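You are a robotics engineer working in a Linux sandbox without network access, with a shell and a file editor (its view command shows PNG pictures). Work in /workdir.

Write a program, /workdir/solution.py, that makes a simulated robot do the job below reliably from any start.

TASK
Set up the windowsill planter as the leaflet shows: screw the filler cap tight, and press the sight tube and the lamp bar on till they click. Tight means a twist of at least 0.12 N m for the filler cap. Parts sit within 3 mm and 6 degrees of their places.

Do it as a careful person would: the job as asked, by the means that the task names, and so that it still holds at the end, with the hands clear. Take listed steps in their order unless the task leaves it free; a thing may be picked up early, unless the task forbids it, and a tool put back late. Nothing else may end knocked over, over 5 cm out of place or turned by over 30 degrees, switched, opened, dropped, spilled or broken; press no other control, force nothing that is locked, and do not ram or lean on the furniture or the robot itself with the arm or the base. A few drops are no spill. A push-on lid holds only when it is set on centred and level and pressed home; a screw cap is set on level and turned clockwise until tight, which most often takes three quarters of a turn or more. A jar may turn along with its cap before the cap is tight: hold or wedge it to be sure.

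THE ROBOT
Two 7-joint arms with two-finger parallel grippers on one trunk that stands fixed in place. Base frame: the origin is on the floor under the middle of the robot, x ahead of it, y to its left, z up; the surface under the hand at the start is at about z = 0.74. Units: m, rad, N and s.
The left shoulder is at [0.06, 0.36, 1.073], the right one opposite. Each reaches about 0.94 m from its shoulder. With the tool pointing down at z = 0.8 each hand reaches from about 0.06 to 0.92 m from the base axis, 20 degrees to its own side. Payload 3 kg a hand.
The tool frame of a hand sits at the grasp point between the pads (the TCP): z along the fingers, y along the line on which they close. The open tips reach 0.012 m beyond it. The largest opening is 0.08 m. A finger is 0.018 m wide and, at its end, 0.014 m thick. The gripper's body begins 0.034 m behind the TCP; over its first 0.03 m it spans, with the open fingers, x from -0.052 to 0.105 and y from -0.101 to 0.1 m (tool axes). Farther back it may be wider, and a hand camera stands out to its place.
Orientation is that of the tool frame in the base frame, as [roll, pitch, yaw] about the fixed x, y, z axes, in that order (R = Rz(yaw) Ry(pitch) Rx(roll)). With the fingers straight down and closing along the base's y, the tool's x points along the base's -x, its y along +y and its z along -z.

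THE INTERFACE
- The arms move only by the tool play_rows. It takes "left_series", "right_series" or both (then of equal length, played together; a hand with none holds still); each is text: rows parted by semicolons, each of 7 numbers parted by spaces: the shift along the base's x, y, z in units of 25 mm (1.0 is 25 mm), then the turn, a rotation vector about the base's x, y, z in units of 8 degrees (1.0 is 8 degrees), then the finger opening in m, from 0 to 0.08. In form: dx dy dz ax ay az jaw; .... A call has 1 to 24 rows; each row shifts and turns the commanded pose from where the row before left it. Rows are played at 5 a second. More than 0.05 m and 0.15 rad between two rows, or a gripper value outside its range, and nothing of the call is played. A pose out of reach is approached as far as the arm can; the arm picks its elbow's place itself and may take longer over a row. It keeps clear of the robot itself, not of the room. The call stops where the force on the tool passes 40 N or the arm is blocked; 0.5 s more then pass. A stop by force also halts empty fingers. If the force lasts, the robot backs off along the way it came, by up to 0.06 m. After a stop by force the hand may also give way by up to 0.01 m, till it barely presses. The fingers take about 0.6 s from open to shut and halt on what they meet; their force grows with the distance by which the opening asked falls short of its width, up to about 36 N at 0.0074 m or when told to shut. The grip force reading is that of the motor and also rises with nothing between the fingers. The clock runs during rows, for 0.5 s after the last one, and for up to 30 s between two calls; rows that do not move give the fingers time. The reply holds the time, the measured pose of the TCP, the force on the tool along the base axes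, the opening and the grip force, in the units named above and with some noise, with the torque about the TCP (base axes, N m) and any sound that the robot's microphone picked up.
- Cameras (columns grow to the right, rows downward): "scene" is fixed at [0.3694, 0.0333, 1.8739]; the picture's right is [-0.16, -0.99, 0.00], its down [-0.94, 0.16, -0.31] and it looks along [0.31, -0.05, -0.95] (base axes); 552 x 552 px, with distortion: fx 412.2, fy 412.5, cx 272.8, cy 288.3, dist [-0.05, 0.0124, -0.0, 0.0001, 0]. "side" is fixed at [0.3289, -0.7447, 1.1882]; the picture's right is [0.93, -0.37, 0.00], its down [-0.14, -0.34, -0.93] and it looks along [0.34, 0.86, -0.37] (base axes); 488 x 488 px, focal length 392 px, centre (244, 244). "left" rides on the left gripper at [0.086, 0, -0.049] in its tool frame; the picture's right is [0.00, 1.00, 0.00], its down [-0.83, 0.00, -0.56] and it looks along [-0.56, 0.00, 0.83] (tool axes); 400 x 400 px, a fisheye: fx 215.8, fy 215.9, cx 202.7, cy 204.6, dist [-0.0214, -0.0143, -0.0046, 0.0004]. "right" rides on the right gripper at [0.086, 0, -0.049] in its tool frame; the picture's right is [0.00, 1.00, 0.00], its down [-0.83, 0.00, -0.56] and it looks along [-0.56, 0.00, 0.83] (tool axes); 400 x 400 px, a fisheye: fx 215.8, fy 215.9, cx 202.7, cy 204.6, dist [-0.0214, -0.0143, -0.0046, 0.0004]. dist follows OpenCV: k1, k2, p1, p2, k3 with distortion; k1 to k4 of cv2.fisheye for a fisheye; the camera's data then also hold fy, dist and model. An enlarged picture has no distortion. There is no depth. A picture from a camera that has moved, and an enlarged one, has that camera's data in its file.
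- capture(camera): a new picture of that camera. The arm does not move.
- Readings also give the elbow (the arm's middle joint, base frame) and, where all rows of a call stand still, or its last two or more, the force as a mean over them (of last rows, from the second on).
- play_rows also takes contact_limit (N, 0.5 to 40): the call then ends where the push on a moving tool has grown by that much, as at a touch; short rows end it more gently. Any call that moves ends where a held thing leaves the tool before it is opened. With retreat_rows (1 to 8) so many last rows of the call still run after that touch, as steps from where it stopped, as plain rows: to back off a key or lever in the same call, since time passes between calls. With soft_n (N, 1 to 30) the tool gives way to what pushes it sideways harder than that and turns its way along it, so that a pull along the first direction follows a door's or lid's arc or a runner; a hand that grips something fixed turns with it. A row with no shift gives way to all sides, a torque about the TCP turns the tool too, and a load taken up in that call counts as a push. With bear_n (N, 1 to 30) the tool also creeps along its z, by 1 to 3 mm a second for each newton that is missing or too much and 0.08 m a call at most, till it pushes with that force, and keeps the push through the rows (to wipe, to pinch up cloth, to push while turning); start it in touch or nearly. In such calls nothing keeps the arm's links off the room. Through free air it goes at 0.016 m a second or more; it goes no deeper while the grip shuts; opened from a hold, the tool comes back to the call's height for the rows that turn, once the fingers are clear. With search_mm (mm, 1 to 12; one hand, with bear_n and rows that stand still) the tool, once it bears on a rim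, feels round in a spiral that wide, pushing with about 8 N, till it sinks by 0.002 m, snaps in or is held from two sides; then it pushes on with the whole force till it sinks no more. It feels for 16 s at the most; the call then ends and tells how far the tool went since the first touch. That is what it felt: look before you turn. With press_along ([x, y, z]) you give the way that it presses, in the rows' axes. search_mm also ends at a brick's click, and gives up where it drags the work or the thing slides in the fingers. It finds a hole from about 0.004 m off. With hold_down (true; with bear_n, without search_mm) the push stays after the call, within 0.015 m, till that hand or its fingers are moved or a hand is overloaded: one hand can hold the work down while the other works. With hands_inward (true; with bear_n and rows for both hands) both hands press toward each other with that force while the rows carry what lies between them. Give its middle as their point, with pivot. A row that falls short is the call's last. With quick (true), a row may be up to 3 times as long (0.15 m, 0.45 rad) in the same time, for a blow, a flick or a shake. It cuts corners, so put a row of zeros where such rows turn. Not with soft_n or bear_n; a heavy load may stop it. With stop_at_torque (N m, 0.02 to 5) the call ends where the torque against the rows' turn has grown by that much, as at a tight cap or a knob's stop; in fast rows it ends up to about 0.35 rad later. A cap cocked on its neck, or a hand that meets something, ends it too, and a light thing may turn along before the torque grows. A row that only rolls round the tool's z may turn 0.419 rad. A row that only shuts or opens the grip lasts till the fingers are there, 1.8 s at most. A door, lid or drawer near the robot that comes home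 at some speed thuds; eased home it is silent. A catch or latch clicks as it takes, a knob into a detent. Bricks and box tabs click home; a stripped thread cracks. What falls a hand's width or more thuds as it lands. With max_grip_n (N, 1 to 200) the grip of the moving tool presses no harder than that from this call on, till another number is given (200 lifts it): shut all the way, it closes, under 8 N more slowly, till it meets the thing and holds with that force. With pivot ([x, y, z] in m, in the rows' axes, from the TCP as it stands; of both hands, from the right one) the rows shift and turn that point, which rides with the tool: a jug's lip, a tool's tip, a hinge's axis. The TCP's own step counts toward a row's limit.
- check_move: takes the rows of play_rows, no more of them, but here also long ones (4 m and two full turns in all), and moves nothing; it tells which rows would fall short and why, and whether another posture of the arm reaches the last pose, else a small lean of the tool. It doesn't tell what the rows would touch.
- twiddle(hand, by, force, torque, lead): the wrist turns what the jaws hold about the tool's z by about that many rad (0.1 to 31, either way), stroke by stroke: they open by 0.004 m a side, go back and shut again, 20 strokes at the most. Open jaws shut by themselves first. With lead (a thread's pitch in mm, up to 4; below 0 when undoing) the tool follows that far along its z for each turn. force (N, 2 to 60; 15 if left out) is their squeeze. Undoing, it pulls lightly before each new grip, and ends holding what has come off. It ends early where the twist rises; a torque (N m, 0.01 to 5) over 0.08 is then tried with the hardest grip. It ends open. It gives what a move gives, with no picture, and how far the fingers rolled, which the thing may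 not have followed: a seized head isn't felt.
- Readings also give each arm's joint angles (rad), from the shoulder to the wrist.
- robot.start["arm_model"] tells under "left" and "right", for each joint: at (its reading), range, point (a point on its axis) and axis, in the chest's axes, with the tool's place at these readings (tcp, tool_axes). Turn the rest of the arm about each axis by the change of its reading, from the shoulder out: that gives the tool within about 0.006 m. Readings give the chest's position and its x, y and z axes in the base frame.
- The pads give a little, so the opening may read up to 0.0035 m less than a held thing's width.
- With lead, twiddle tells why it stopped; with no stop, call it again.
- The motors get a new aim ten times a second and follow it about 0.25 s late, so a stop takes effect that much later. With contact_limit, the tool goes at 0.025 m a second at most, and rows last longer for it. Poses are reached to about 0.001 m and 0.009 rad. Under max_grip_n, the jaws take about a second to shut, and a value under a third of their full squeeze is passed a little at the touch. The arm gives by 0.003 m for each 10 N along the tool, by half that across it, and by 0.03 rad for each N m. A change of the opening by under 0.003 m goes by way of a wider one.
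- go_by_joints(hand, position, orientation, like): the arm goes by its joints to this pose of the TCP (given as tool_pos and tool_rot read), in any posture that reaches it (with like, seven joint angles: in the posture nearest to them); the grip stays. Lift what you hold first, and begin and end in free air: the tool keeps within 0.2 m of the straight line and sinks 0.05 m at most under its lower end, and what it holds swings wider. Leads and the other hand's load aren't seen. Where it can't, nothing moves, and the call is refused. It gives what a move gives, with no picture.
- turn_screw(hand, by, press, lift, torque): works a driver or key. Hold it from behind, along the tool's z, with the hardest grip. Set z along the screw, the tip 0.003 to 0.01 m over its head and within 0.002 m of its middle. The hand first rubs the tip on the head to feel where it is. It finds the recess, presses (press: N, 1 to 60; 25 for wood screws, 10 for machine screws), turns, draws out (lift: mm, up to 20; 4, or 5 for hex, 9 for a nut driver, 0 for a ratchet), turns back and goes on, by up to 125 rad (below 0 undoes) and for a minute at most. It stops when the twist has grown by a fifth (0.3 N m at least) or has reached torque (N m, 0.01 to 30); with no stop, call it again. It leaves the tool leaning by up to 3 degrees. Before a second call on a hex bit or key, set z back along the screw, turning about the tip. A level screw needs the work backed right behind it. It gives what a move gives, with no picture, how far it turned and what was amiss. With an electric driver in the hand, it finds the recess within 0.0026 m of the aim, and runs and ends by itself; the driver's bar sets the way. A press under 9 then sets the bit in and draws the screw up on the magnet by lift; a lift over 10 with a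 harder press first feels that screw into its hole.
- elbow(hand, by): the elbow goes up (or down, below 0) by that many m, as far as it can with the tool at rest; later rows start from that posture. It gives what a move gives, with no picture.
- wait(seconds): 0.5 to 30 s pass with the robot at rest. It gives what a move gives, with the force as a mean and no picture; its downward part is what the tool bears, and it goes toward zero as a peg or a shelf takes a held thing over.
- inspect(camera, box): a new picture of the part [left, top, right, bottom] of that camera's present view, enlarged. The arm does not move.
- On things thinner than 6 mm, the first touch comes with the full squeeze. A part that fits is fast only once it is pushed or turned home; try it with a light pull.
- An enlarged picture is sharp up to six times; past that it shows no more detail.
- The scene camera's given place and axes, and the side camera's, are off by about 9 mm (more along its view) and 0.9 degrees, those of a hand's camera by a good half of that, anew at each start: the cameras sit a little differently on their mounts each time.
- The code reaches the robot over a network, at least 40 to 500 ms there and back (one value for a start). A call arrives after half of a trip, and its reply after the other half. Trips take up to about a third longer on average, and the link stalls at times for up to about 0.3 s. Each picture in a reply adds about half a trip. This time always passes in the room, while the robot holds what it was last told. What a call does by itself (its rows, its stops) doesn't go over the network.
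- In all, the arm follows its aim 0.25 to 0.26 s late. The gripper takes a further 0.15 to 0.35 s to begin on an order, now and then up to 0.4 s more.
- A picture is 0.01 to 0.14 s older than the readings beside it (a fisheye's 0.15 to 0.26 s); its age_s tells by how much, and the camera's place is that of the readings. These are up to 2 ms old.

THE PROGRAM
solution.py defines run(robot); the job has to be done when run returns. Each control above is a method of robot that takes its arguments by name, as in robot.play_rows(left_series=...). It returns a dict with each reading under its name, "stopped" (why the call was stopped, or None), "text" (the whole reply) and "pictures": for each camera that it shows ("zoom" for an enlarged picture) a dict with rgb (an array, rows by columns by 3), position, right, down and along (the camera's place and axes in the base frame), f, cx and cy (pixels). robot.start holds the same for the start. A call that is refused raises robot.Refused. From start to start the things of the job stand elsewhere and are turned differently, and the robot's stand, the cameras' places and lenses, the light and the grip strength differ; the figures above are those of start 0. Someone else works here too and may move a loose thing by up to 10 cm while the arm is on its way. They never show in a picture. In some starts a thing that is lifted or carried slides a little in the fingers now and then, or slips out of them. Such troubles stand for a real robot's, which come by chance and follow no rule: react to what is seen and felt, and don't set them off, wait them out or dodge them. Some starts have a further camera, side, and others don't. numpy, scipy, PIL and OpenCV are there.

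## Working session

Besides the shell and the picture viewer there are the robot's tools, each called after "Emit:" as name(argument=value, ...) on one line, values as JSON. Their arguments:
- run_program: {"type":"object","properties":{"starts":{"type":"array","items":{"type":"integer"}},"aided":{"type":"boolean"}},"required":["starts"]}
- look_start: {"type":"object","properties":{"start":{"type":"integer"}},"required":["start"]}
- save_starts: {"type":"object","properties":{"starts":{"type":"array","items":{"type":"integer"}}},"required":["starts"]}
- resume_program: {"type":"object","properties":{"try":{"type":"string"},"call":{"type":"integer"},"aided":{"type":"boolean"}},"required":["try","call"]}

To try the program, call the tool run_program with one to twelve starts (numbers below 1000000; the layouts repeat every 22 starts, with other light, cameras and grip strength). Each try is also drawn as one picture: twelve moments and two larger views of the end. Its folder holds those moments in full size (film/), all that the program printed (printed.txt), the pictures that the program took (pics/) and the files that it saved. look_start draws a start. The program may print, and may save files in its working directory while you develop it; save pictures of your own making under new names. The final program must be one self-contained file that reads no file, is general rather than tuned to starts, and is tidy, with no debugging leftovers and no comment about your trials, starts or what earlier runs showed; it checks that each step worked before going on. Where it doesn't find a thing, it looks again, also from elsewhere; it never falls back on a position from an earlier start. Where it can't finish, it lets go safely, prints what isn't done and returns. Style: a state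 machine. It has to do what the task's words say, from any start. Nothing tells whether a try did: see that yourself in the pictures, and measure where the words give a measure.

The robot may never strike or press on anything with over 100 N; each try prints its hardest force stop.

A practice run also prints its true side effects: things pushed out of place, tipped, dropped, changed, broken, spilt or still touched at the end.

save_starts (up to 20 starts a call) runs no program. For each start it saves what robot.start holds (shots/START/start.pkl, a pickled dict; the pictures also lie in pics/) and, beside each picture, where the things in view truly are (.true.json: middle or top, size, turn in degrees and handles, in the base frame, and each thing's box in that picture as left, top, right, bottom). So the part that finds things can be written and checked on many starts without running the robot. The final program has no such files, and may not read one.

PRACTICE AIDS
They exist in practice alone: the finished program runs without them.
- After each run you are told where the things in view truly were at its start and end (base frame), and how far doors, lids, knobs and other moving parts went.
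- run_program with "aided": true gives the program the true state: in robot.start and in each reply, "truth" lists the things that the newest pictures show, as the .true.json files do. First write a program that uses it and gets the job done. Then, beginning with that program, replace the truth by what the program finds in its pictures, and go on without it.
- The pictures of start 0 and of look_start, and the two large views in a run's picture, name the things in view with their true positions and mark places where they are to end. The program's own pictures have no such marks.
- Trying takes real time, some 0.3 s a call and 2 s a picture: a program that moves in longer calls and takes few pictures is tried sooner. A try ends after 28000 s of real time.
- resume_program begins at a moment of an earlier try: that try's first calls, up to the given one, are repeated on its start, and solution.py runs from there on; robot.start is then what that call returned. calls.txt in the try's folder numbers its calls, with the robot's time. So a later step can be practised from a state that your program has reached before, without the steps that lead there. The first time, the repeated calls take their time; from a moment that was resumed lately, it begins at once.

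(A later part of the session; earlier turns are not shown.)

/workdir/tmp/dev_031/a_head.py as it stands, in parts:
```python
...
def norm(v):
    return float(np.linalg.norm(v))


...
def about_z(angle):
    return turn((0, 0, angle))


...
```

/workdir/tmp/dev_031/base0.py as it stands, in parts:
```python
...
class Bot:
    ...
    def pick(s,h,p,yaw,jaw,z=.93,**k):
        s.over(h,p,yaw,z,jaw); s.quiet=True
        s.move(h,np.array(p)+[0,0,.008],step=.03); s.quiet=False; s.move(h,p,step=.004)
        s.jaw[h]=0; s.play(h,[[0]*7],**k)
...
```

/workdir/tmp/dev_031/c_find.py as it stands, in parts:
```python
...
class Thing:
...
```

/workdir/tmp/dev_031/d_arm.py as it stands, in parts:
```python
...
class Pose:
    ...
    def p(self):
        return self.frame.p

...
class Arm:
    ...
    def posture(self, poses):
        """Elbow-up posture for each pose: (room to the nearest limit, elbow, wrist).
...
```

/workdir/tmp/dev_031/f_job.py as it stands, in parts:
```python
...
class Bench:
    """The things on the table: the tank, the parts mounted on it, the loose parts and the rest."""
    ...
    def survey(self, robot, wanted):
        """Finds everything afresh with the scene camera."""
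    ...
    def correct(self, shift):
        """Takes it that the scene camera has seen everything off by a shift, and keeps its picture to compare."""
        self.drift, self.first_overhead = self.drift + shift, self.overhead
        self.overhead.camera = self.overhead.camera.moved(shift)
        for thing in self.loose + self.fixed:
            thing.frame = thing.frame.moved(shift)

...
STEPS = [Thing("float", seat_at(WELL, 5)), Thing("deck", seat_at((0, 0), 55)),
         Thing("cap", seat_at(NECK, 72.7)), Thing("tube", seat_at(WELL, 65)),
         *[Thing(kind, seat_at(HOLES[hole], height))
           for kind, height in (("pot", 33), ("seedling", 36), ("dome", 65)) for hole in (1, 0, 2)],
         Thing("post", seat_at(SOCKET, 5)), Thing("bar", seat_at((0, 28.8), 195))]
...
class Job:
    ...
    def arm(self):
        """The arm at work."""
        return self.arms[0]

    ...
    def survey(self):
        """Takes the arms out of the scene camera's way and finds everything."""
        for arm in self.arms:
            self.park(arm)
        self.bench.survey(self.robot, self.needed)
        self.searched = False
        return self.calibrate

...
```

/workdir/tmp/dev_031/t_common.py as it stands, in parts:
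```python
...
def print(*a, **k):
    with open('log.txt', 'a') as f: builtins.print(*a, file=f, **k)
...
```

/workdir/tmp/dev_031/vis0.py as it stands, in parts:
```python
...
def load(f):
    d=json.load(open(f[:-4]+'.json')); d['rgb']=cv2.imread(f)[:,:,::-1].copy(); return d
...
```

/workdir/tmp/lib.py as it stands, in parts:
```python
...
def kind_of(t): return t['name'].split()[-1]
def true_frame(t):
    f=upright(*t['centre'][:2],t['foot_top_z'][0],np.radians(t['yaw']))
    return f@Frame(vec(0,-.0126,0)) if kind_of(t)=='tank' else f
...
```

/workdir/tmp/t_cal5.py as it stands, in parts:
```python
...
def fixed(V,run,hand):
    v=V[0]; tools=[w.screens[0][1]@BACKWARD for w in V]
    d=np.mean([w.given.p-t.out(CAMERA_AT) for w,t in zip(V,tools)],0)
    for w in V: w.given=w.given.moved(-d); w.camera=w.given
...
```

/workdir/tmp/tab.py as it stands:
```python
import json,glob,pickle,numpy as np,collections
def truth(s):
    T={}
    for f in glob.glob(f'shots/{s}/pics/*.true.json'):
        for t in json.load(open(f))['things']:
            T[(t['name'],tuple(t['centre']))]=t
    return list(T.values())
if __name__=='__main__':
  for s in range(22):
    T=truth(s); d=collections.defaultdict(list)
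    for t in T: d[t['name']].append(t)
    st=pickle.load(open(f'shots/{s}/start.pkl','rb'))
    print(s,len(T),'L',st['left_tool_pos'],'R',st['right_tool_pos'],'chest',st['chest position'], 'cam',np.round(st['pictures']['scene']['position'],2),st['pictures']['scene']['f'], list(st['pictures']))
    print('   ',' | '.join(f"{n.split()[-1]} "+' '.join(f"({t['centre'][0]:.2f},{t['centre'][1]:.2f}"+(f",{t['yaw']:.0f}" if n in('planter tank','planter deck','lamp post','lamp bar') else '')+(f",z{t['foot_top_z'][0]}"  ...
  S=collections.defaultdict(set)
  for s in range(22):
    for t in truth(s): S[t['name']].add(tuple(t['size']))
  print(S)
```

```bash
cd /workdir; cat tmp/lib.py; cat dev/b_shapes.py; ls runs/031_start121/pics | grep png | sed -n 35,55p | tr '\n' ' '
```

```text
import pickle,glob,json,sys,time,os
os.chdir('/workdir'); sys.path.insert(0,'tmp')
from mont import mont
for _f in sorted(glob.glob('dev/[a-f]_*.py')): exec(compile(open(_f).read(),_f,'exec'))
np.set_printoptions(suppress=True,precision=2,linewidth=170)
SETS={22:'019',34:'020',36:'020',38:'020',43:'020'}
def data(s):
    D=pickle.load(open(f'runs/{SETS[s]}_start{s}/data.pkl','rb'))
    for d in D: d['pic']['rgb']=cv2.imdecode(d['jpg'],1)
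    return D
def load(f):
    d=json.load(open(f[:-4]+'.json')); d['rgb']=cv2.imread(f)[:,:,::-1].copy(); return d
def kind_of(t): return t['name'].split()[-1]
def true_frame(t):
    f=upright(*t['centre'][:2],t['foot_top_z'][0],np.radians(t['yaw']))
    return f@Frame(vec(0,-.0126,0)) if kind_of(t)=='tank' else f
def draw(v,items,k=2):
    im=cv2.resize(v.rgb[:,:,::-1].astype(np.uint8),None,fx=k,fy=k,interpolation=cv2.INTER_CUBIC)
    for solids,f in items:
        for u in outline(v,solids,f)[1]: cv2.circle(im,tuple(np.round(((u+.5)*k-.5)*16).astype(int).tolist()),10,(0,255,255),-1,cv2.LINE_AA,4)
    return im
def views_of(ds,mount=np.zeros(6)):
    out=[]
    for d in ds:
        v=View(d['pic'],mount); v.screens=[(s,Frame(*d['tool'])@BACKWARD) for s in finger_blocks(round(1000*d["width"]))+HAND_BODY]; out.append(v)
    return out
def calib(D,hand,show=False):
    tank=[true_frame(t) for t in D[0]['truth'] if kind_of(t)=='tank'][0]
    V=views_of([d for d in D if d['tag']=='cal' and d['hand']==hand]); S=SHAPES['tank']; fs=[]
    for v in V:
        f,sc=match(v,S,tank,each_of(freedoms(.02,.02,yaw=.05))); f,su=refine([v],S,f,freedoms(.01,.01,.01,.02,.02,.05)); fs.append(f)
    m=np.zeros(6); f,su=refine(V,S,fs[0].raised(TABLE-fs[0].p[2]) if 0 else upright(*fs[0].p[:2],TABLE,fs[0].yaw),freedoms(.02,.02,yaw=.05),fs,m)
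    if show: print(hand,'mount',m*1000,'tank err',(f.p-tank.p)*1000,'yaw %.2f'%np.degrees(f.yaw),'sup %.2f'%su)
    return m,f,V
def mounts(s):
    fn=f'tmp/mount{s}.pkl'
    if not os.path.exists(fn):
        D=data(s); S=SHAPES['tank']; out={}
        tank=[true_frame(t) for t in D[0]['truth'] if kind_of(t)=='tank'][0]
        for h in HANDS:
            m,f,V=calib(D,h)
            W=[v for v in views_of([d for d in D if d['tag']=='wide' and d['hand']==h],m) if len(outline(v,S,f)[0])>150]
            for _ in range(2): f,su=refine(V+W,S,f,freedoms(.02,.02,yaw=.05),None,m)
            out[h]=(m,f.p-tank.p)
        pickle.dump(out,open(fn,'wb'))
    return pickle.load(open(fn,'rb'))
def crop(v,f,S,size=400):
    px=outline(v,S,f)[1]
    if not len(px): return np.zeros((size,size,3),np.uint8)
    c=(px.min(0)+px.max(0))/2; r=(px.max(0)-px.min(0)).max()*.6+4; k=size/2/r
    M=np.array([[k,0,size/2-k*c[0]],[0,k,size/2-k*c[1]]]); im=cv2.warpAffine(v.rgb[:,:,::-1].astype(np.uint8),M,(size,size),flags=cv2.INTER_CUBIC)
    for u in px[::2]: cv2.circle(im,tuple(np.round((M@[*u,1])*16).astype(int).tolist()),12,(0,255,255),-1,cv2.LINE_AA,4)
    return im
import tab
TILES=[22,34,36,38,43,25,26,27,29,37,41]
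def folder(s): return f"runs/{'019' if s==22 else '020'}_start{s}"
def tiles(s): return [load(f) for f in sorted(glob.glob(folder(s)+'/pics/*_zoom.png'))[:6]]
def scene_of(s): return load(sorted(glob.glob(folder(s)+'/pics/*_scene.png'))[1])
def truth_of(s):
    if s in SETS: return data(s)[0]['truth']
    return tab.truth(s%22)


# ---------------------------------------------------------------- shapes (sizes given in mm)

class Solid:
    """A convex upright piece: a rounded oblong whose sides step in with the height.

    The profile lists (height, inset). A solid without a colour is only a line to be seen.
    """

    def __init__(self, colour, half, corner, profile, at=(0, 0)):
        self.colour = colour
        self.half, self.corner, self.at = vec(*half) / 1000, corner / 1000, vec(*at) / 1000
        self.profile = np.array(profile, float) / 1000
        self.low, self.high = self.profile[[0, -1], 0]
        self.points = np.vstack([self.loop(z, inset) for z, inset in self.profile])

    def loop(self, z, inset):
        angle = (np.arange(40) + 0.5) * np.pi / 20
        way = np.column_stack([np.cos(angle), np.sin(angle)])
        corner = max(self.corner - inset, 0)
        flat = self.at + np.sign(way) * (self.half - inset - corner) + corner * way
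        return np.column_stack([flat, np.full(len(flat), z)])

    def inset(self, z):
        return float(np.interp(z, *self.profile.T))

    def altered(self, floor=-1.0, lift=0.0):
        """The part of it that lies above a floor, lifted."""
        floor = max(floor, self.low)
        profile = np.array([(floor, self.inset(floor)), *self.profile[self.profile[:, 0] > floor]]) + (lift, 0)
        return Solid(self.colour, 1000 * self.half, 1000 * self.corner, 1000 * profile, 1000 * self.at)

    def skin(self):
        """Points spread over its sides and top."""
        gap = max(0.005, self.half.min() / 8)
        rings = [self.loop(z, self.inset(z)) for z in np.arange(self.high, self.low, -3 * gap)]
        rings += [self.loop(self.high, inset) for inset in np.arange(2 * gap, self.half.min(), 2 * gap)]
        points = []
        for ring in rings:
            ring = np.vstack([ring, ring[:1]])
            along = np.cumsum([0, *np.linalg.norm(np.diff(ring, axis=0), axis=1)])
            points += [np.column_stack([np.interp(np.arange(0, along[-1], gap), along, axis) for axis in ring.T])]
        return np.vstack(points)

    def distance(self, points):
        """From each point; zero within."""
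        x, y = (np.maximum(np.abs(points[:, i] - self.at[i]) - self.half[i] + self.corner, 0) for i in (0, 1))
        height = np.maximum(self.low - points[:, 2], points[:, 2] - self.high)
        return np.hypot(np.maximum(np.hypot(x, y) - self.corner, 0), np.maximum(height, 0))


def turned(colour, *profile, at=(0, 0)):
    """A round piece from its (height, radius) pairs."""
    widest = max(radius for _, radius in profile)
    return Solid(colour, (widest, widest), widest, [(z, widest - radius) for z, radius in profile], at)


def block(colour, half, low, high, at=(0, 0), corner=0.5):
    return Solid(colour, half, corner, [(low, 0), (high, 0)], at)


WELL, NECK, SOCKET, FIN, LAMP_BLOCK = (-124, -7.5), (124, -7.5), (0, 72), (0, 34), (0, 43.2)
HOLES = ((-70, -7.5), (0, -7.5), (70, -7.5))

TUB = Solid("white", (150, 58), 7, [(0, 2), (2, 0), (60, 0), (61, 0.7)])
POST_SOCKET = block("white", (11.3, 11.3), 0, 54, SOCKET)
LAMP_BAR = [block("white", (110, 17.8), 2, 10.2, (0, -36.4), corner=10.5),
            block("white", (9, 26), 1, 11.3, (0, 7)), block("white", (11, 11), 0.3, 17.5, LAMP_BLOCK)]
SHAPES = {
    "tub": [TUB],
    "tank": [TUB, POST_SOCKET, block(None, (147, 55), 61, 61, corner=4)],
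    "float": [turned("white", (0, 11.4), (2.4, 13.8), (20.6, 13.8), (21.6, 12.8)),
              turned("red", (22, 5.85), (78.2, 5.85), (79.8, 4.3))],
    "deck": [block("green", (149.8, 57.9), 7, 10.7, corner=8),
             block("green", (30, 6), 10.7, 24, FIN, corner=3),
             turned("green", (10.7, 12), (19, 12), at=WELL),
             turned("green", (10.7, 13), (21, 13), at=NECK),
             *[turned("hole", (z, 21.3), at=hole) for hole in HOLES for z in (6.7, 10.7)]],
    "cap": [turned("orange", (0, 17.4), (15, 17.4), (16, 16.4))],
    "tube": [turned("clear", (0, 15.1), (49, 15.1), (50, 14.3))],
    "pot": [turned("dark", (0, 16.8), (32.6, 20.6)), turned("dark", (32.6, 23.35), (41.2, 23.35), (42.5, 22))],
    "seedling": [turned("dark", (0, 12.2), (1, 13), (46.8, 15.5))],
    "dome": [turned("clear", (0, 27.55), (38, 27.55), (47, 25.3), (52.4, 16)),
             turned("leaf", (52.4, 7.35), (62.5, 7.35), (64.5, 5.4))],
    "post": [block("metal", (7.9, 7.9), 0, 190.5), block("dark", (4.8, 4.8), 190.5, 203)],
    "bar": [solid.altered(solid.high - 0.001) for solid in LAMP_BAR],   # its sides lie in the shade
    "leaflet": [block("white", (210, 44), -1, 0, (0, 44)), block(None, (300, 100), -1, -1, (0, 180))],
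    "yellow tray": [block("yellow", (168, 130), 0, 10, corner=12)],
    "blue tray": [block("blue", (168, 130), 0, 10, corner=12)],
}


def walls(length, width, height):
    return [block("wall", half, 0, height, (side * x, side * y)) for side in (-1, 1)
            for half, x, y in (((length, 1.5), 0, width - 1.5), ((1.5, width), length - 1.5, 0))]


# What the hand has to keep clear of, where that differs from what is seen.
BULK = {**{kind: [solid for solid in solids if solid.colour not in (None, "hole")] for kind, solids in SHAPES.items()},
        "tank": walls(150, 58, 61) + [POST_SOCKET],
        "bar": LAMP_BAR,
        "seedling": SHAPES["seedling"] + [turned("leaf", (47, 16), (68, 16))],
        "leaflet": [block("white", (210, 149), -120, 0, (0, 149))],
        "wall": [block("white", (700, 200), 0, 400, (0, 200))],
        "yellow tray": walls(168, 130, 8.5), "blue tray": walls(168, 130, 8.5)}
SKIN = {kind: np.vstack([solid.skin() for solid in solids]) for kind, solids in BULK.items()}
# The point of each shape that is found by its colour: the middle, but of a dome the knob.
MIDDLE = {kind: UP * max(solid.high for solid in solids) * (0.9 if kind == "dome" else 0.5)
          for kind, solids in SHAPES.items()}
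# How far the parts that can topple are tilted when they lie on their sides.
LYING = {"float": 1.69, "tube": 1.57, "pot": 1.38, "seedling": 1.52, "dome": 1.57, "post": 1.57}

# The gripper's blocks stand in a frame whose z points back from the TCP, x away from the camera.
BACKWARD = Frame(np.zeros(3), DOWN)
HAND_BODY = [block("hand", (24, 102), 34, 112, corner=10), block("hand", (14, 17), 42, 82, (38, 0))]
HAND_CAMERA = block("hand", (41, 21), 41, 95, (-64, 0))


def lowest(solids, frame):
    return min(frame.out(solid.points)[:, 2].min() for solid in solids)


@functools.cache
def finger_blocks(opening):
    """The fingers at an opening in mm."""
    return [solid for side in (-1, 1) for solid in (
        block("hand", (9, 7), -12.3, 9, (0, side * (opening / 2 + 7))),
        block("hand", (10.5, 10), 9, 34, (0, side * (opening / 2 + 17.5))))]
103_left.png 106_left.png 115_left.png 117_left.png 125_left.png 128_left.png 130_zoom.png 137_scene.png 138_zoom.png 139_zoom.png 140_zoom.png 141_zoom.png 142_zoom.png 143_zoom.png 145_right.png 148_scene.png 149_zoom.png 150_zoom.png 151_zoom.png 152_zoom.png 153_zoom.png 
```

```bash
cd /workdir; cat dev/c_find.py
```

```text
# ---------------------------------------------------------------- finding by colour

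# Ranges of log(red / green), log(blue / green) and log(brightness), each against the wood's.
COLOURS = {
    "white": ((-0.25, -0.08), (0.14, 0.33), (-0.25, 2)),
    "metal": ((-0.3, -0.08), (0.14, 0.42), (-0.4, 2)),
    "red": ((0.42, 2), (-0.02, 0.5), (-1.5, 1)),
    "orange": ((0.13, 0.48), (-0.7, -0.02), (-0.8, 0.6)),
    "green": ((-0.8, -0.35), (-0.3, 0.1), (-1.2, -0.1)),
    "leaf": ((-0.62, -0.28), (-0.45, -0.01), (-0.38, 0.7)),
    "dark": ((-0.27, 0.07), (0.06, 0.36), (-3, -0.36)),
    "yellow": ((-0.18, 0.04), (-0.5, -0.16), (-0.8, 0.4)),
    "wood": ((-0.08, 0.12), (-0.12, 0.1), (-0.7, 0.6)),
    "blue": ((-0.52, -0.27), (0.35, 0.65), (-0.7, 0.5)),
}
LEAFLET_SLOPE = np.radians(60)
HALF_TURN = upright(0, 0, 0, np.pi)


def patch_of_table(x, y, half):
    """The corners of a square on the table."""
    return np.array(list(itertools.product((x - half, x + half), (y - half, y + half), [TABLE])))


def wood_colour(views):
    colours = np.vstack([view.smooth[::4, ::4].reshape(-1, 3) for view in views])
    red, green, blue = np.log(colours + 8).T
    woody = (abs(red - green - 0.26) < 0.18) & (abs(blue - green + 0.35) < 0.2) & (green > 4)
    return np.median(colours[woody] if woody.any() else colours, axis=0)


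def colour_shares(colours, wood, name):
    """How well each colour belongs to the named class, from 0 to 1."""
    red, green, blue = np.moveaxis(np.log((colours + 8) / (wood + 8)), -1, 0)
    traits = red - green, blue - green, (red + green + blue) / 3
    if name == "clear":
        near = 1 - np.hypot(traits[0] + 0.22, traits[1] - 0.27) / 0.55
        rough = cv2.blur(np.abs(traits[2] - cv2.blur(traits[2], (11, 11))), (11, 11))
        return 2 * np.prod(np.clip([near, 2 - np.abs(traits[2] - 0.02) / 0.17, 2 - rough / 0.05], 0, 1), axis=0)
    inside = np.min([np.minimum(trait - low, high - trait) for trait, (low, high) in zip(traits, COLOURS[name])], 0)
    return np.clip(0.5 + inside / 0.06, 0, 1)


class Overhead(View):
    """Pictures from one place, redrawn as if the camera looked straight down on a part of the table."""

    def __init__(self, views, wood, low, high, grain=0.0015):
        eye = views[0].camera.p
        xs, ys = (np.arange(high[i], low[i], -grain) for i in (0, 1))
        ground = np.stack(np.broadcast_arrays(xs[:, None], ys[None], TABLE), -1)
        rgb = np.full(ground.shape, wood, np.float32)
        self.covered = np.zeros(ground.shape[:2], bool)
        for view in views:
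            seen = view.visible(ground, 0.008)
            rgb[seen] = sample(view.rgb, view.project(ground))[seen]
            self.covered |= seen
        super().__init__(dict(rgb=rgb, position=eye, right=(0, -1, 0), down=(-1, 0, 0), along=-UP,
                              f=(eye[2] - TABLE) / grain,
                              cx=(ys[0] - eye[1]) / grain + 0.5, cy=(xs[0] - eye[0]) / grain + 0.5))
        self.wood, self.ground, self.grain, self.shares = wood, ground, grain, {}

    def share(self, colour):
        if colour not in self.shares:
            self.shares[colour] = colour_shares(self.rgb, self.wood, colour).astype(np.float32)
        return self.shares[colour]

    def bare(self, points):
        """Whether nothing but wood is seen under and around some points."""
        outward = unit((points - points.mean(0)) * (1, 1, 0))
        flat = np.vstack([points + margin * outward for margin in (0, 0.015, 0.03)]) * (1, 1, 0) + TABLE * UP
        return sample(self.share("wood") * self.covered, self.project(flat)[None]).mean() > 0.95

    def change_since(self, earlier):
        """A test of whether the table looks different round a spot."""
        ratio = np.log((self.smooth + 30) / (sample(earlier.smooth, earlier.project(self.ground)) + 30))
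        spotty = np.linalg.norm(cv2.blur(ratio, (9, 9)) - cv2.blur(ratio, (61, 61)), axis=2)
        nearby = cv2.dilate(spotty, np.ones((21, 21)))
        return lambda spot: sample(nearby, self.project(vec(*spot[:2], TABLE + 0.01))[None, None]).item() > 0.06

    def layer(self, colour, z, coarse):
        """A colour class as it would lie at height z, on every coarse-th point of the ground."""
        share = cv2.blur(self.share(colour), (coarse | 1, coarse | 1))
        return sample(share, self.project(self.ground[::coarse, ::coarse] + (z - TABLE) * UP))

    def response(self, solids, rest, coarse):
        """For each ground point, how well the colours say that the shape rests there like that."""
        grain = self.grain * coarse
        reach = max(np.abs(rest.out(solid.points)[:, :2]).max() for solid in solids)
        band = int(round((0.007 + 0.06 * reach) / grain))
        middle = int(reach / grain) + band + 2
        stencil = np.zeros((2 * middle + 1,) * 2, np.uint8)
        colours = sorted({solid.colour for solid in solids} & {"clear", *COLOURS} - {"metal" * (rest.tilt < 1)})
        heights = {colour: [] for colour in colours}
        marks = {None: 99, "hole": 0, **{colour: mark for mark, colour in enumerate(colours, 1)}}
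        for solid in sorted(solids, key=lambda solid: ((solid.colour == "hole") - (solid.colour is None), solid.high)):
            points = rest.out(solid.points)
            hull = cv2.convexHull(np.int32(16 * (middle - points[:, 1::-1] / grain)))
            cv2.fillConvexPoly(stencil, hull, marks.get(solid.colour, 0), shift=4)
            heights.get(solid.colour, []).append(points[:, 2].mean())
        answers = []
        for colour in colours:
            inner = np.float32(stencil == marks[colour])
            outer = cv2.dilate(inner, cv2.getStructuringElement(cv2.MORPH_ELLIPSE, (2 * band + 1,) * 2)) - inner
            outer[stencil == marks[None]] = 0
            if inner.any() and (colour != "clear" or len(colours) == 1):
                answers.append(cv2.filter2D(self.layer(colour, np.mean(heights[colour]), coarse), -1,
                                            inner / inner.sum() - outer / outer.sum()))
        return np.mean(answers, 0)

    def search(self, kind, rests, allowed=lambda spot: True, count=6):
        """The likeliest places of a shape, best first, as (worth, frame)."""
        solids = SHAPES[kind]
        span = max(solid.half.max() for solid in solids if solid.colour)
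        coarse = 4 if span > 0.05 else 1
        answers = np.array([self.response(solids, rest, coarse) for rest in rests])
        ground = self.ground[::coarse, ::coarse] * (1, 1, 0)
        rim = int(0.02 / self.grain / coarse)
        best = np.pad(answers.max(0)[rim:-rim, rim:-rim], rim)
        peaks = np.argwhere((best == cv2.dilate(best, np.ones((9, 9)))) & (best > 0.12))
        clutter = cv2.blur(np.linalg.norm(self.edge_field(1), axis=2), (41, 41)) if kind == "tube" else 0 * best
        slack, swivel = 0.008 + 0.08 * span, 0.09 * (len(rests) > 1)
        found = []
        for row, column in sorted(peaks.tolist(), key=lambda peak: -best[tuple(peak)])[:200]:
            frame = rests[answers[:, row, column].argmax()].moved(ground[row, column])
            if len(found) < count and allowed(ground[row, column]):
                guesses = [frame, frame @ HALF_TURN] if kind in ("tank", "deck") else [frame]
                if kind == "dome":
                    guesses = [rest.moved(ground[row, column]) for rest in rests]
                frame, edges = max((match(self, solids, guess, freedoms(guess, x=slack, y=slack, yaw=swivel))
                                    for guess in guesses), key=lambda answer: answer[1])
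                found.append((edges + best[row, column] - 1.2 * max(clutter[row, column] - 0.5, 0), frame))
        return sorted(found, key=lambda entry: -entry[0])


def standing(kind):
    """The ways in which a shape may stand on the table, at the base frame's origin."""
    if kind == "leaflet":
        return [Frame(TABLE * UP, about_z(yaw - np.pi / 2) @ turn((LEAFLET_SLOPE, 0, 0))) for yaw in (-0.1, 0, 0.1)]
    whole = {"tank": 2, "deck": 2, "bar": 2, "yellow tray": 1, "blue tray": 1}.get(kind, 0.01) * np.pi
    return [upright(0, 0, TABLE + 0.002, yaw) for yaw in np.arange(0, whole, np.pi / 20)]


def resting(kind, axes, spot=np.zeros(3)):
    """The frame with these axes in which a part rests on the table with its middle over a spot."""
    frame = Frame((spot - axes @ MIDDLE[kind]) * (1, 1, 0), axes)
    return frame.raised(TABLE + 0.001 - lowest(BULK[kind], frame))


def fallen(kind):
    """The further ways in which a part may rest after a fall: on its side or, if it is flat, on other things."""
    if kind in LYING:
        yaws = np.arange(0, 2 * np.pi, np.pi / (30 if kind == "post" else 12))
        return [resting(kind, about_z(yaw) @ turn((0, LYING[kind], 0))) for yaw in yaws]
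    return [rest.raised(0.06) for rest in standing(kind)]


@dataclass(eq=False)
class Thing:
    kind: str
    frame: Frame
    doubtful: bool = False      # it has turned up in a new place, and it is not yet known how it rests there

    @property
    def skin(self):
        return self.frame.out(SKIN[self.kind])

    @property
    def middle(self):
        return self.frame.out(MIDDLE[self.kind])

    @property
    def lying(self):
        return self.frame.tilt > 1

    @property
    def pivot(self):
        """A level frame in its middle, with x along the thing if that lies on its side."""
        return upright(*self.middle, np.arctan2(*self.frame.R[1::-1, 2]) * self.lying)

    def near(self, point, margin):
        """Whether a point lies over or under the thing, or within a margin of that."""
        hull = cv2.convexHull(self.skin[:, :2].astype(np.float32))
        return cv2.pointPolygonTest(hull, (float(point[0]), float(point[1])), True) > -margin


# In the order of searching: the plainest things first.
SCENERY = ("leaflet", "yellow tray", "blue tray")
PARTS = ("deck", "bar", "pot", "float", "cap", "dome", "seedling", "post", "tube")
SOUGHT = PARTS[:2] + SCENERY + PARTS[2:]


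def rests_near(part):
    """The frames in which a part that may have fallen can truly rest, where it was seen from afar."""
    kind, spot, tilts = part.kind, part.middle, (0.08, 0.17, 0.28, 0.42)
    if kind in LYING and kind != "post":
        return [resting(kind, rest.R, spot) for rest in standing(kind) + fallen(kind)]
    axes = [part.pivot.R[:, 1], -part.pivot.R[:, 1]] if part.lying else [about_z(i * np.pi / 4)[0] for i in range(8)]
    leans = [np.zeros(3)] + [tilt * axis for tilt in tilts for axis in axes]
    return [resting(kind, turn(lean) @ part.frame.R, spot).raised(height)
            for lean in leans for height in ((0, 0.012, 0.03, 0.055) if norm(lean) < 0.1 else (0,))]


def recognise(overhead, wanted, known, refuted=(), earlier=(), changed=None):
    """Finds so many things of each kind where none of the known ones stands.

    A place counts for more where such a thing stood earlier, and for less where a closer look refuted one.
    changed tells the spots to which a part may have been moved or have fallen.
    """
    things, missing, leftover = list(known), Counter(wanted), []

    def free(spot):
        solid = (thing for thing in things if thing.kind in PARTS + ("tank", "leaflet"))
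        return spot[0] < 1.02 and not any(thing.near(spot, 0.008) for thing in solid)

    def options(kind, rests, allowed):
        many = 25 if kind in ("tube", "post") else 3 * wanted[kind] + 2
        for worth, frame in overhead.search(kind, rests, allowed, many):
            thing = Thing(kind, frame)
            familiar = any(other.kind == kind and norm(other.frame.p - frame.p) < 0.015
                           and max(other.frame.tilt, frame.tilt) < 0.03 for other in earlier)
            doubts = sum(other.kind == kind and norm(other.middle - thing.middle) < 0.025 for other in refuted)
            like_wall = 3 * max(frame.p[0] - 0.95, -0.05) * (kind == "leaflet")     # the wall behind it is as white
            thing.doubtful = bool(changed) and kind in PARTS and not familiar
            yield worth + 0.4 * (familiar - doubts) - like_wall, thing, allowed

    def take(candidates, least):
        for worth, thing, allowed in sorted(candidates, key=lambda option: -option[0]):
            if worth > least and missing[thing.kind] and thing not in things and allowed(thing.middle):
                things.append(thing)
                missing[thing.kind] -= 1

    for kind in (kind for kind in SOUGHT if wanted[kind]):
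        found = list(options(kind, standing(kind), free if "tray" not in kind else lambda spot: True))
        take(found, 1.3 if changed and kind in PARTS else 0.9)
        leftover += found
    if changed:
        leftover = [(worth + 0.1 * changed(thing.middle) - 0.1, thing, allowed) for worth, thing, allowed in leftover]
        for kind in (kind for kind in PARTS if missing[kind]):
            where = (lambda spot: changed(spot) and free(spot)) if kind in LYING else changed
            leftover += [(worth - 0.1, thing, where) for worth, thing, _ in options(kind, fallen(kind), where)]
        take(leftover, 0.8)
    return things[len(known):]
```

```bash
cd /workdir; cat tmp/mont.py; python3 - <<'E'
import cv2,numpy as np,json
ims=[]
for n in ('125_left','128_left','130_zoom'):
    im=cv2.imread(f'runs/031_start121/pics/{n}.png'); ims.append(cv2.resize(im,(600,600),interpolation=cv2.INTER_CUBIC)); print(json.load(open(f'runs/031_start121/pics/{n}.json')))
cv2.imwrite('tmp/v1.png',np.hstack(ims))
E
ls runs/031_start121/film; python3 - <<'E'
import sys; sys.path.insert(0,'/workdir/tmp'); import os; os.chdir('/workdir'); import tab
for s in (0,11):
    print([(t['name'],t['centre']) for t in tab.truth(s) if t['name'].split()[-1] in ('cap','dome')])
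E
```

```text
import sys,cv2,numpy as np
def mont(files,out,cols=3,size=None,crop=None):
    ims=[]
    for f in files:
        im=cv2.imread(f) if isinstance(f,str) else f
        if crop: im=im[crop[1]:crop[3],crop[0]:crop[2]]
        if size: im=cv2.resize(im,(size,int(size*im.shape[0]/im.shape[1])),interpolation=cv2.INTER_CUBIC if size>im.shape[1] else cv2.INTER_AREA)
        ims.append(im)
    h=max(i.shape[0] for i in ims); w=max(i.shape[1] for i in ims)
    rows=(len(ims)+cols-1)//cols
    M=np.zeros((rows*h,cols*w,3),np.uint8)
    for k,i in enumerate(ims):
        M[k//cols*h:k//cols*h+i.shape[0],k%cols*w:k%cols*w+i.shape[1]]=i
    cv2.imwrite(out,M)
if __name__=='__main__':
    mont(sys.argv[4:],sys.argv[1],int(sys.argv[2]),int(sys.argv[3]) or None)
{'position': [0.7257, 0.1781, 0.9091], 'right': [0.9999, 0.0034, 0.0143], 'down': [-0.0061, -0.7889, 0.6144], 'along': [0.0135, -0.6144, -0.7888], 'f': 215.8, 'cx': 202.7, 'cy': 204.6, 'fy': 215.9, 'dist': [-0.0214, -0.0143, -0.0046, 0.0004], 'model': 'fisheye', 'age_s': 0.178}
{'position': [0.9368, 0.3515, 0.9062], 'right': [0.1669, -0.986, 0.0054], 'down': [-0.8663, -0.144, 0.4784], 'along': [-0.4709, -0.0846, -0.8781], 'f': 215.8, 'cx': 202.7, 'cy': 204.6, 'fy': 215.9, 'dist': [-0.0214, -0.0143, -0.0046, 0.0004], 'model': 'fisheye', 'age_s': 0.178}
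{'position': [0.9599, 0.322, 0.8896], 'right': [-0.1799, -0.9837, 0.0001], 'down': [-0.9784, 0.179, 0.104], 'along': [-0.1023, 0.0186, -0.9946], 'f': 1046.7, 'cx': 169.1, 'cy': -12.0, 'age_s': 0.193}
00_0s.png
01_30s.png
02_60s.png
03_87s.png
04_121s.png
05_155s.png
06_186s.png
07_242s.png
08_285s.png
09_334s.png
10_386s.png
11_439s.png
[('seedling dome', [0.617, -0.097, 0.776]), ('seedling dome', [0.731, -0.112, 0.776]), ('seedling dome', [0.944, -0.181, 0.772]), ('filler cap', [0.85, 0.278, 0.748])]
[('seedling dome', [0.814, -0.164, 0.776]), ('seedling dome', [0.72, -0.189, 0.776]), ('seedling dome', [0.824, -0.05, 0.772]), ('filler cap', [0.905, 0.331, 0.748])]
```

View /workdir/tmp/v1.png

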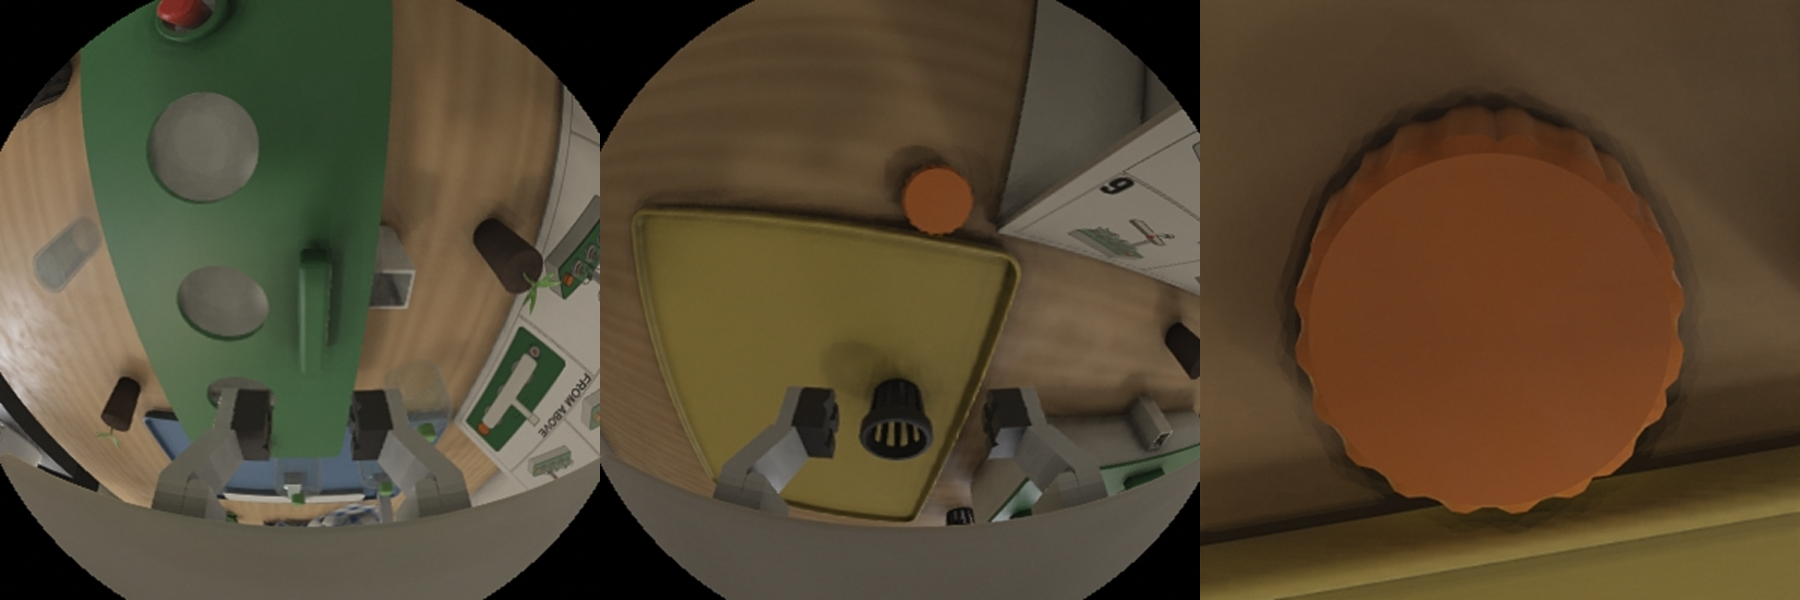

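```bash
cd /workdir; export OMP_NUM_THREADS=1; cat > tmp/rep.py <<'E'
exec(open('/workdir/tmp/lib.py').read())
class Rb:
    def __init__(s,d,n,layout): s.files=[f for f in sorted(glob.glob(f'runs/{d}/pics/*.png')) if int(os.path.basename(f)[:3])>=n]; s.start=pickle.load(open(f'shots/{layout}/start.pkl','rb'))
    def capture(s,camera): return dict(pictures={camera:load(s.files.pop(0))})
    def inspect(s,camera,box): return dict(pictures={'zoom':load(s.files.pop(0))})
def first_survey(d,layout):
    n=int(os.path.basename(sorted(glob.glob(f'runs/{d}/pics/*_zoom.png'))[0])[:3])-1
    rb=Rb(d,n,layout); b=Bench(); b.survey(rb,Counter(s.kind for s in STEPS))
    T=[Thing(kind_of(t),true_frame(t)) for t in tab.truth(layout)]; tank=[t for t in T if t.kind=='tank'][0]
    before=b.tank.frame.p; b.tank.frame=tank.frame; b.correct((tank.frame.p-before)*(1,1,0))
    return rb,b,T
def lean_of(p): return -np.arcsin((about_z(-p.heading)@p.frame.R)[0,2])
def show(P):
    if not P: return 'None'
    return '%s %s worth %.2f h %.2f lean %.2f z %.4f open %d -> h %.2f %s room %.1f'%(P.part.kind,P.arm.name,P.worth,P.pick.heading,lean_of(P.pick),P.pick.p[2],P.opening,P.place.heading,P.purpose,1000*P.arm.posture([P.pick])[0][0])
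E
cat > tmp/r1.py <<'E'
exec(open('/workdir/tmp/rep.py').read())
for s in range(110,122):
    rb,b,T=first_survey(f'031_start{s}',s%22)
    E=[]
    for t in b.loose:
        u=min((u for u in T if u.kind==t.kind),key=lambda u:norm(u.frame.p-t.frame.p)); E.append((t.kind[:3],u.frame.p[:2],1000*(t.frame.p-u.frame.p)[:2]))
    bar=[u for u in T if u.kind=='bar'][0].frame.p
    print(s,'far:',' '.join('%s(%.2f,%.2f):%.0f,%.0f'%(k,*p,*e) for k,p,e in E if p[0]>.82),'| max %.0f'%max(norm(e[2]) for e in E),'|',' '.join('%s %.3f,%.3f %.0f'%(t.kind[:4],*t.frame.p[:2],np.degrees(t.frame.yaw)) for t in b.fixed[:3]),flush=True)
E
timeout 400 python3 tmp/r1.py
```

```text
110 far: pot(0.85,0.44):-3,4 cap(0.85,0.28):-1,2 dom(0.94,-0.18):9,-2 see(0.84,0.08):3,1 pos(0.84,-0.22):9,-5 | max 10 | leaf 0.902,0.135 -89 yell 0.724,0.504 1 blue 0.724,-0.192 1
111 far:  | max 7 | leaf 0.847,0.136 -90 yell 0.676,0.460 -1 blue 0.667,-0.184 -0
112 far:  | max 8 | leaf 0.845,0.084 -91 yell 0.671,0.410 -1 blue 0.665,-0.239 -1
113 far:  | max 13 | leaf 0.861,0.041 -91 yell 0.661,0.388 3 blue 0.670,-0.288 -1
114 far:  | max 11 | leaf 0.850,0.137 -89 yell 0.662,0.462 -0 blue 0.672,-0.173 1
115 far:  | max 10 | leaf 0.847,0.044 -89 yell 0.664,0.367 1 blue 0.665,-0.282 -1
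116 far: pot(0.84,0.10):-2,-0 dom(0.84,-0.06):-1,0 see(0.86,0.01):-1,0 tub(0.82,0.18):-3,1 | max 6 | leaf 0.907,0.101 -90 yell 0.714,0.412 1 blue 0.698,-0.255 -3
117 far:  | max 13 | leaf 0.846,0.079 -91 yell 0.671,0.402 -1 blue 0.661,-0.236 -1
118 far: see(0.85,-0.20):-0,0 | max 4 | leaf 0.863,0.146 -90 yell 0.658,0.480 1 blue 0.667,-0.185 -0
119 far: see(0.91,-0.17):1,6 | max 8 | leaf 0.852,0.087 -89 yell 0.636,0.447 1 blue 0.672,-0.229 -0
120 far:  | max 4 | leaf 0.852,0.037 -89 yell 0.666,0.355 1 blue 0.668,-0.282 -0
121 far: cap(0.91,0.33):-3,-6 dom(0.82,-0.05):-5,2 see(0.85,0.10):-6,-2 pos(0.84,-0.27):-4,4 | max 8 | leaf 0.899,0.084 -91 yell 0.714,0.401 -0 blue 0.716,-0.229 -1
```

```bash
cd /workdir; cat dev/b_view.py
```

```text
# ---------------------------------------------------------------- measuring by outlines

MOUNT_SPREAD = vec(0.005, 0.005, 0.007, 0.012, 0.012, 0.012)


class View:
    """A picture and the place of its camera, corrected by what is known of the mount."""

    def __init__(self, picture, mount=np.zeros(6)):
        self.rgb = np.asarray(picture["rgb"], np.float32)
        u, _, vt = np.linalg.svd(np.array([picture[key] for key in ("right", "down", "along")], float).T)
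        self.given = Frame(vec(*picture["position"]), u @ vt)
        self.camera = self.given.nudged(mount)
        self.focal = vec(picture["f"], picture.get("fy", picture["f"]))
        self.centre = vec(picture["cx"], picture["cy"]) - 0.5
        self.size = vec(*self.rgb.shape[1::-1])
        self.fisheye = picture.get("model") == "fisheye"
        self.bend = vec(*picture.get("dist", np.zeros(5)))
        self.smooth = cv2.GaussianBlur(self.rgb, (0, 0), 0.8)
        self.screens, self.fields = [], {}

    def project(self, points):
        local = self.camera.into(points)
        if self.fisheye:
            side = np.linalg.norm(local[..., :2], axis=-1, keepdims=True) + 1e-12
            angle = np.arctan2(side, local[..., 2:])
            spread = np.polyval([*self.bend[3::-1], 1], np.minimum(angle, 1.5) ** 2)
            flat = local[..., :2] / side * angle * spread
        else:
            flat = local[..., :2] / np.maximum(local[..., 2:], 1e-3)
            square = np.minimum(np.sum(flat ** 2, -1, keepdims=True), 2)
            flat = flat * np.polyval([*self.bend[[4, 1, 0]], 1], square)
        return flat * self.focal + self.centre

    def pixel(self, point):
        """The width of a pixel at a point."""
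        return norm(point - self.camera.p) / self.focal[0]

    def shows(self, pixels):
        inside = np.all((pixels > 3) & (pixels < self.size - 4), axis=-1)
        if self.fisheye:
            inside &= np.linalg.norm(pixels - self.centre, axis=-1) < 1.035 * self.focal[0]
        return inside

    def visible(self, points, margin=0.0015):
        """Which points are in the picture and not hidden."""
        seen = self.shows(self.project(points))
        for solid, frame in self.screens:
            seen[seen] = ~Shadow(solid, frame, self.camera).hides(points[seen], margin)
        return seen

    def box(self, points, margin):
        """A square within the picture that holds some points."""
        pixels = np.clip(self.project(points), 0, self.size - 1)
        side = min(np.ptp(pixels, axis=0).max() + 2 * margin, self.size.min() - 1)
        corner = np.clip((pixels.min(0) + pixels.max(0) - side) / 2, 0, self.size - 1 - side)
        return [int(value) for value in (*corner, *corner + int(side))]

    def behind(self, things):
        """The same view, of which some things may hide a part."""
        view = copy.copy(self)
        view.screens = self.screens + [(solid, thing.frame) for thing in things for solid in BULK[thing.kind]]
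        return view

    def without(self, colour):
        """The same view with all shades of one colour made alike, so that shadows on it have no edges."""
        view, colour = copy.copy(self), unit(colour)
        view.rgb, view.smooth = (np.float32(3 * (image - (image @ colour)[..., None] * colour) + 60)
                                 for image in (self.rgb, self.smooth))
        view.fields = {}
        return view

    def edge_field(self, blur):
        """Strength (0 to 1) and doubled direction of the edge at each pixel."""
        blur = 1.4 ** round(np.log(blur) / np.log(1.4))
        if blur not in self.fields:
            soft = cv2.GaussianBlur(self.rgb, (0, 0), blur)
            gx, gy = (cv2.Sobel(soft, -1, *order) * blur / 8 for order in ((1, 0), (0, 1)))
            total = np.sum(gx * gx + gy * gy, 2) + (0.02 * (soft.mean(2) + 30)) ** 2
            self.fields[blur] = np.dstack([np.sum(gx * gx - gy * gy, 2), 2 * np.sum(gx * gy, 2)]) / total[..., None]
        return self.fields[blur]


def sample(image, pixels):
    pixels = pixels.astype(np.float32)
    return cv2.remap(image, pixels[..., 0], pixels[..., 1], cv2.INTER_LINEAR, borderMode=cv2.BORDER_REPLICATE)


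class Shadow:
    """The convex patch that a solid covers as seen from a camera."""

    def __init__(self, solid, frame, camera):
        self.solid, self.frame, self.eye = solid, frame, camera.p
        self.points = frame.out(solid.points)
        rays = unit(self.points - self.eye)
        ahead = unit(rays.mean(0))
        across = unit(np.cross(ahead, vec(0.6, 0.79, 0.1)))
        flat = rays @ np.array([across, np.cross(ahead, across)]).T / np.maximum(rays @ ahead, 0.02)[:, None]
        self.rim = cv2.convexHull(flat.astype(np.float32), returnPoints=False)[:, 0]
        self.rays = rays[self.rim]
        walls = unit(np.cross(self.rays, np.roll(self.rays, -1, 0)))
        self.walls = walls * -np.sign(walls @ ahead)[:, None]

    def covers(self, points, margin):
        return np.max((points - self.eye) @ self.walls.T, axis=1) < margin

    def hides(self, points, margin):
        """Which points it covers and stands in front of."""
        hidden = self.covers(points, margin)
        if self.solid.colour != "hand" and hidden.any():
            here, beyond = (self.solid.distance(self.frame.into(points + step * unit(points - self.eye)))
                            for step in (0, 0.001))
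            hidden &= beyond >= here
        return hidden

    def border(self, spacing):
        """Points along the rim, that angle apart, and the rim's direction at each."""
        steps = np.linalg.norm(np.roll(self.rays, -1, 0) - self.rays, axis=1)
        ends = np.cumsum(steps)
        along = np.arange(spacing / 2, ends[-1], spacing)
        index = np.searchsorted(ends, along)
        start = self.points[self.rim]
        run = (np.roll(start, -1, 0) - start)[index]
        return start[index] + run * (1 - (ends[index] - along) / steps[index])[:, None], unit(run)


def outline(view, solids, frame):
    """The visible edges of a shape: points in its own frame, their pixels and their normals."""
    shadows = [Shadow(solid, frame, view.camera) for solid in solids]
    length = sum(np.linalg.norm(np.diff(shadow.rays, axis=0), axis=1).sum() for shadow in shadows)
    points, runs = [], []
    for solid, shadow in zip(solids, shadows):
        border, run = shadow.border(max(length / 260, 1.5 / view.focal[0]))
        keep = np.ones(len(border), bool)
        for other, patch in zip(solids, shadows):
            if other is solid or other.colour is None:
                continue
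            if other.colour == "hole":
                if solid.colour == "hole" and norm(other.at - solid.at) < 0.001:
                    keep &= patch.covers(border, 0.0)
            elif other.colour == solid.colour or (other.high > solid.high + 0.0043 and other.colour != "clear"):
                keep &= ~patch.covers(border, 0.0005)
        if solid.colour is None:
            inward = -4 * view.pixel(frame.p)
            keep &= np.any([patch.covers(border, inward) for patch in shadows], axis=0)
        points.append(border[keep])
        runs.append(run[keep])
    seen = view.visible(np.vstack(points))
    points, runs = np.vstack(points)[seen], np.vstack(runs)[seen]
    pixels = view.project(points)
    tangents = unit(view.project(points + 1e-4 * runs) - pixels)
    return frame.into(points), pixels, tangents[:, ::-1] * (1, -1)


def match(view, solids, frame, ranges):
    """Tries a shape at all nudges within ranges (6-vectors); gives the best frame and its edge score."""
    points, pixels, normals = outline(view, solids, frame)
    if len(points) < 12:
        return frame, 0.0
    slopes = [(view.project(frame.nudged(1e-3 * reach).out(points)) - pixels) / 1e-3 for reach in ranges]
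    spans = [np.abs(slope).max() for slope in slopes]
    blur = max(1.0, (np.prod(spans) / 500) ** (1 / len(spans)), max(spans) / 25)
    steps = [np.linspace(-1, 1, 2 * int(np.ceil(span / blur)) + 1) for span in spans]
    shares = np.array(list(itertools.product(*steps)))
    tried = pixels + np.tensordot(shares, slopes, 1)
    doubled = np.column_stack([normals[:, 0] ** 2 - normals[:, 1] ** 2, 2 * normals.prod(1)])
    scores = np.mean(np.sum(sample(view.edge_field(blur), tried) * doubled, 2), 1)
    best = np.argmax(scores - 0.02 * np.sum(shares ** 2, 1))
    return frame.nudged(shares[best] @ ranges), float(scores[best])


def edges_near(view, pixels, normals, reach):
    """The nearest clear edge along each normal: its pixel and a weight."""
    steps = np.arange(-reach - 1.5, reach + 1.51, 0.5)
    line = pixels[:, None] + steps[:, None] * normals[:, None]
    along = (normals[:, ::-1] * (1, -1))[:, None]
    colours = sum(sample(view.smooth, line + k * along) for k in (-2, -1, 0, 1, 2)) / 5
    slope = np.linalg.norm(colours[:, 2:] - colours[:, :-2], axis=2)
    before, here, after = slope[:, :-2], slope[:, 1:-1], slope[:, 2:]
    offsets = steps[2:-2]
    worth = (here >= before) * (here > after) * np.minimum(here, 20) * np.exp(-(offsets / reach) ** 2)
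    pick = np.arange(len(pixels)), worth.argmax(1)
    between = 0.25 * (before - after) / np.minimum(before - 2 * here + after, -1e-6)
    strength = here[pick] / (0.012 * (colours.mean((1, 2)) + 30))
    weight = (worth[pick] > 0) * np.clip((strength - 1) / 2, 0, 1)
    return pixels + (offsets[pick[1]] + np.clip(between[pick], -0.5, 0.5))[:, None] * normals, weight


def refine(views, solids, frame, ways, firsts=None, mount=None):
    """Fits a shape's outline to the edges in the views; ways are the nudges that it may well be off by.

    firsts are separate first guesses for the views. A mount, where given, is fitted too, in place.
    Gives the frame and the share of the outline that lies on an edge.
    """
    count = len(ways)
    state = np.concatenate([np.zeros(count), np.zeros(0) if mount is None else mount / MOUNT_SPREAD])
    support = 0.0

    def placed(values):
        if mount is not None:
            for view in views:
                view.camera = view.given.nudged(values[count:] * MOUNT_SPREAD)
        return frame.nudged(values[:count] @ ways)

    for number, reach in enumerate((0.003, 0.002, 0.0013, 0.001, 0.001)):
        now, seen = placed(state), []
        for index, view in enumerate(views):
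            points, pixels, normals = outline(view, solids, firsts[index] if firsts and not number else now)
            if len(points) >= 8:
                size = view.pixel(now.out(points.mean(0)))
                span = max(reach / size, reach * 1500)
                found, weight = edges_near(view, pixels, normals, span)
                seen.append((view, points, found, normals / span, weight, np.full(len(points), span * size)))
        if not seen:
            return frame, 0.0

        def misfit(values):
            at = placed(values)
            return np.concatenate([np.sum((view.project(at.out(points)) - found) * normals, 1)
                                   for view, points, found, normals, *_ in seen])

        weight, scale = (np.concatenate(column) for column in list(zip(*seen))[4:])
        error = misfit(state)
        slopes = np.column_stack([(misfit(state + 1e-3 * way) - error) / 1e-3 for way in np.eye(len(state))])
        trust = weight * 40 * len(seen) / len(weight) * (scale / 0.0004) ** 2
        step = np.zeros(len(state))
        for attempt in range(8):
            doubt = 1 if firsts and number + attempt == 0 else (1 + ((error + slopes @ step) / 0.45) ** 2) ** 2
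            normal = slopes.T @ (slopes * (trust / doubt)[:, None]) + np.eye(len(state))
            step = -np.linalg.solve(normal, slopes.T @ (trust / doubt * error) + state)
        state += step
        support = float(np.mean(np.minimum(2 * weight, 1) * (np.abs(error + slopes @ step) < 0.6)))
    if mount is not None:
        mount[:] = state[count:] * MOUNT_SPREAD
    return placed(state), support


def locate(views, solids, frame, ways, slack):
    """Refines a shape in all views, both as it stands and as the first view matches it within the slack nudges."""
    near, far = (refine(views, solids, guess, ways) for guess in (frame, match(views[0], solids, frame, slack)[0]))
    return far if far[1] > near[1] + 0.02 else near
```

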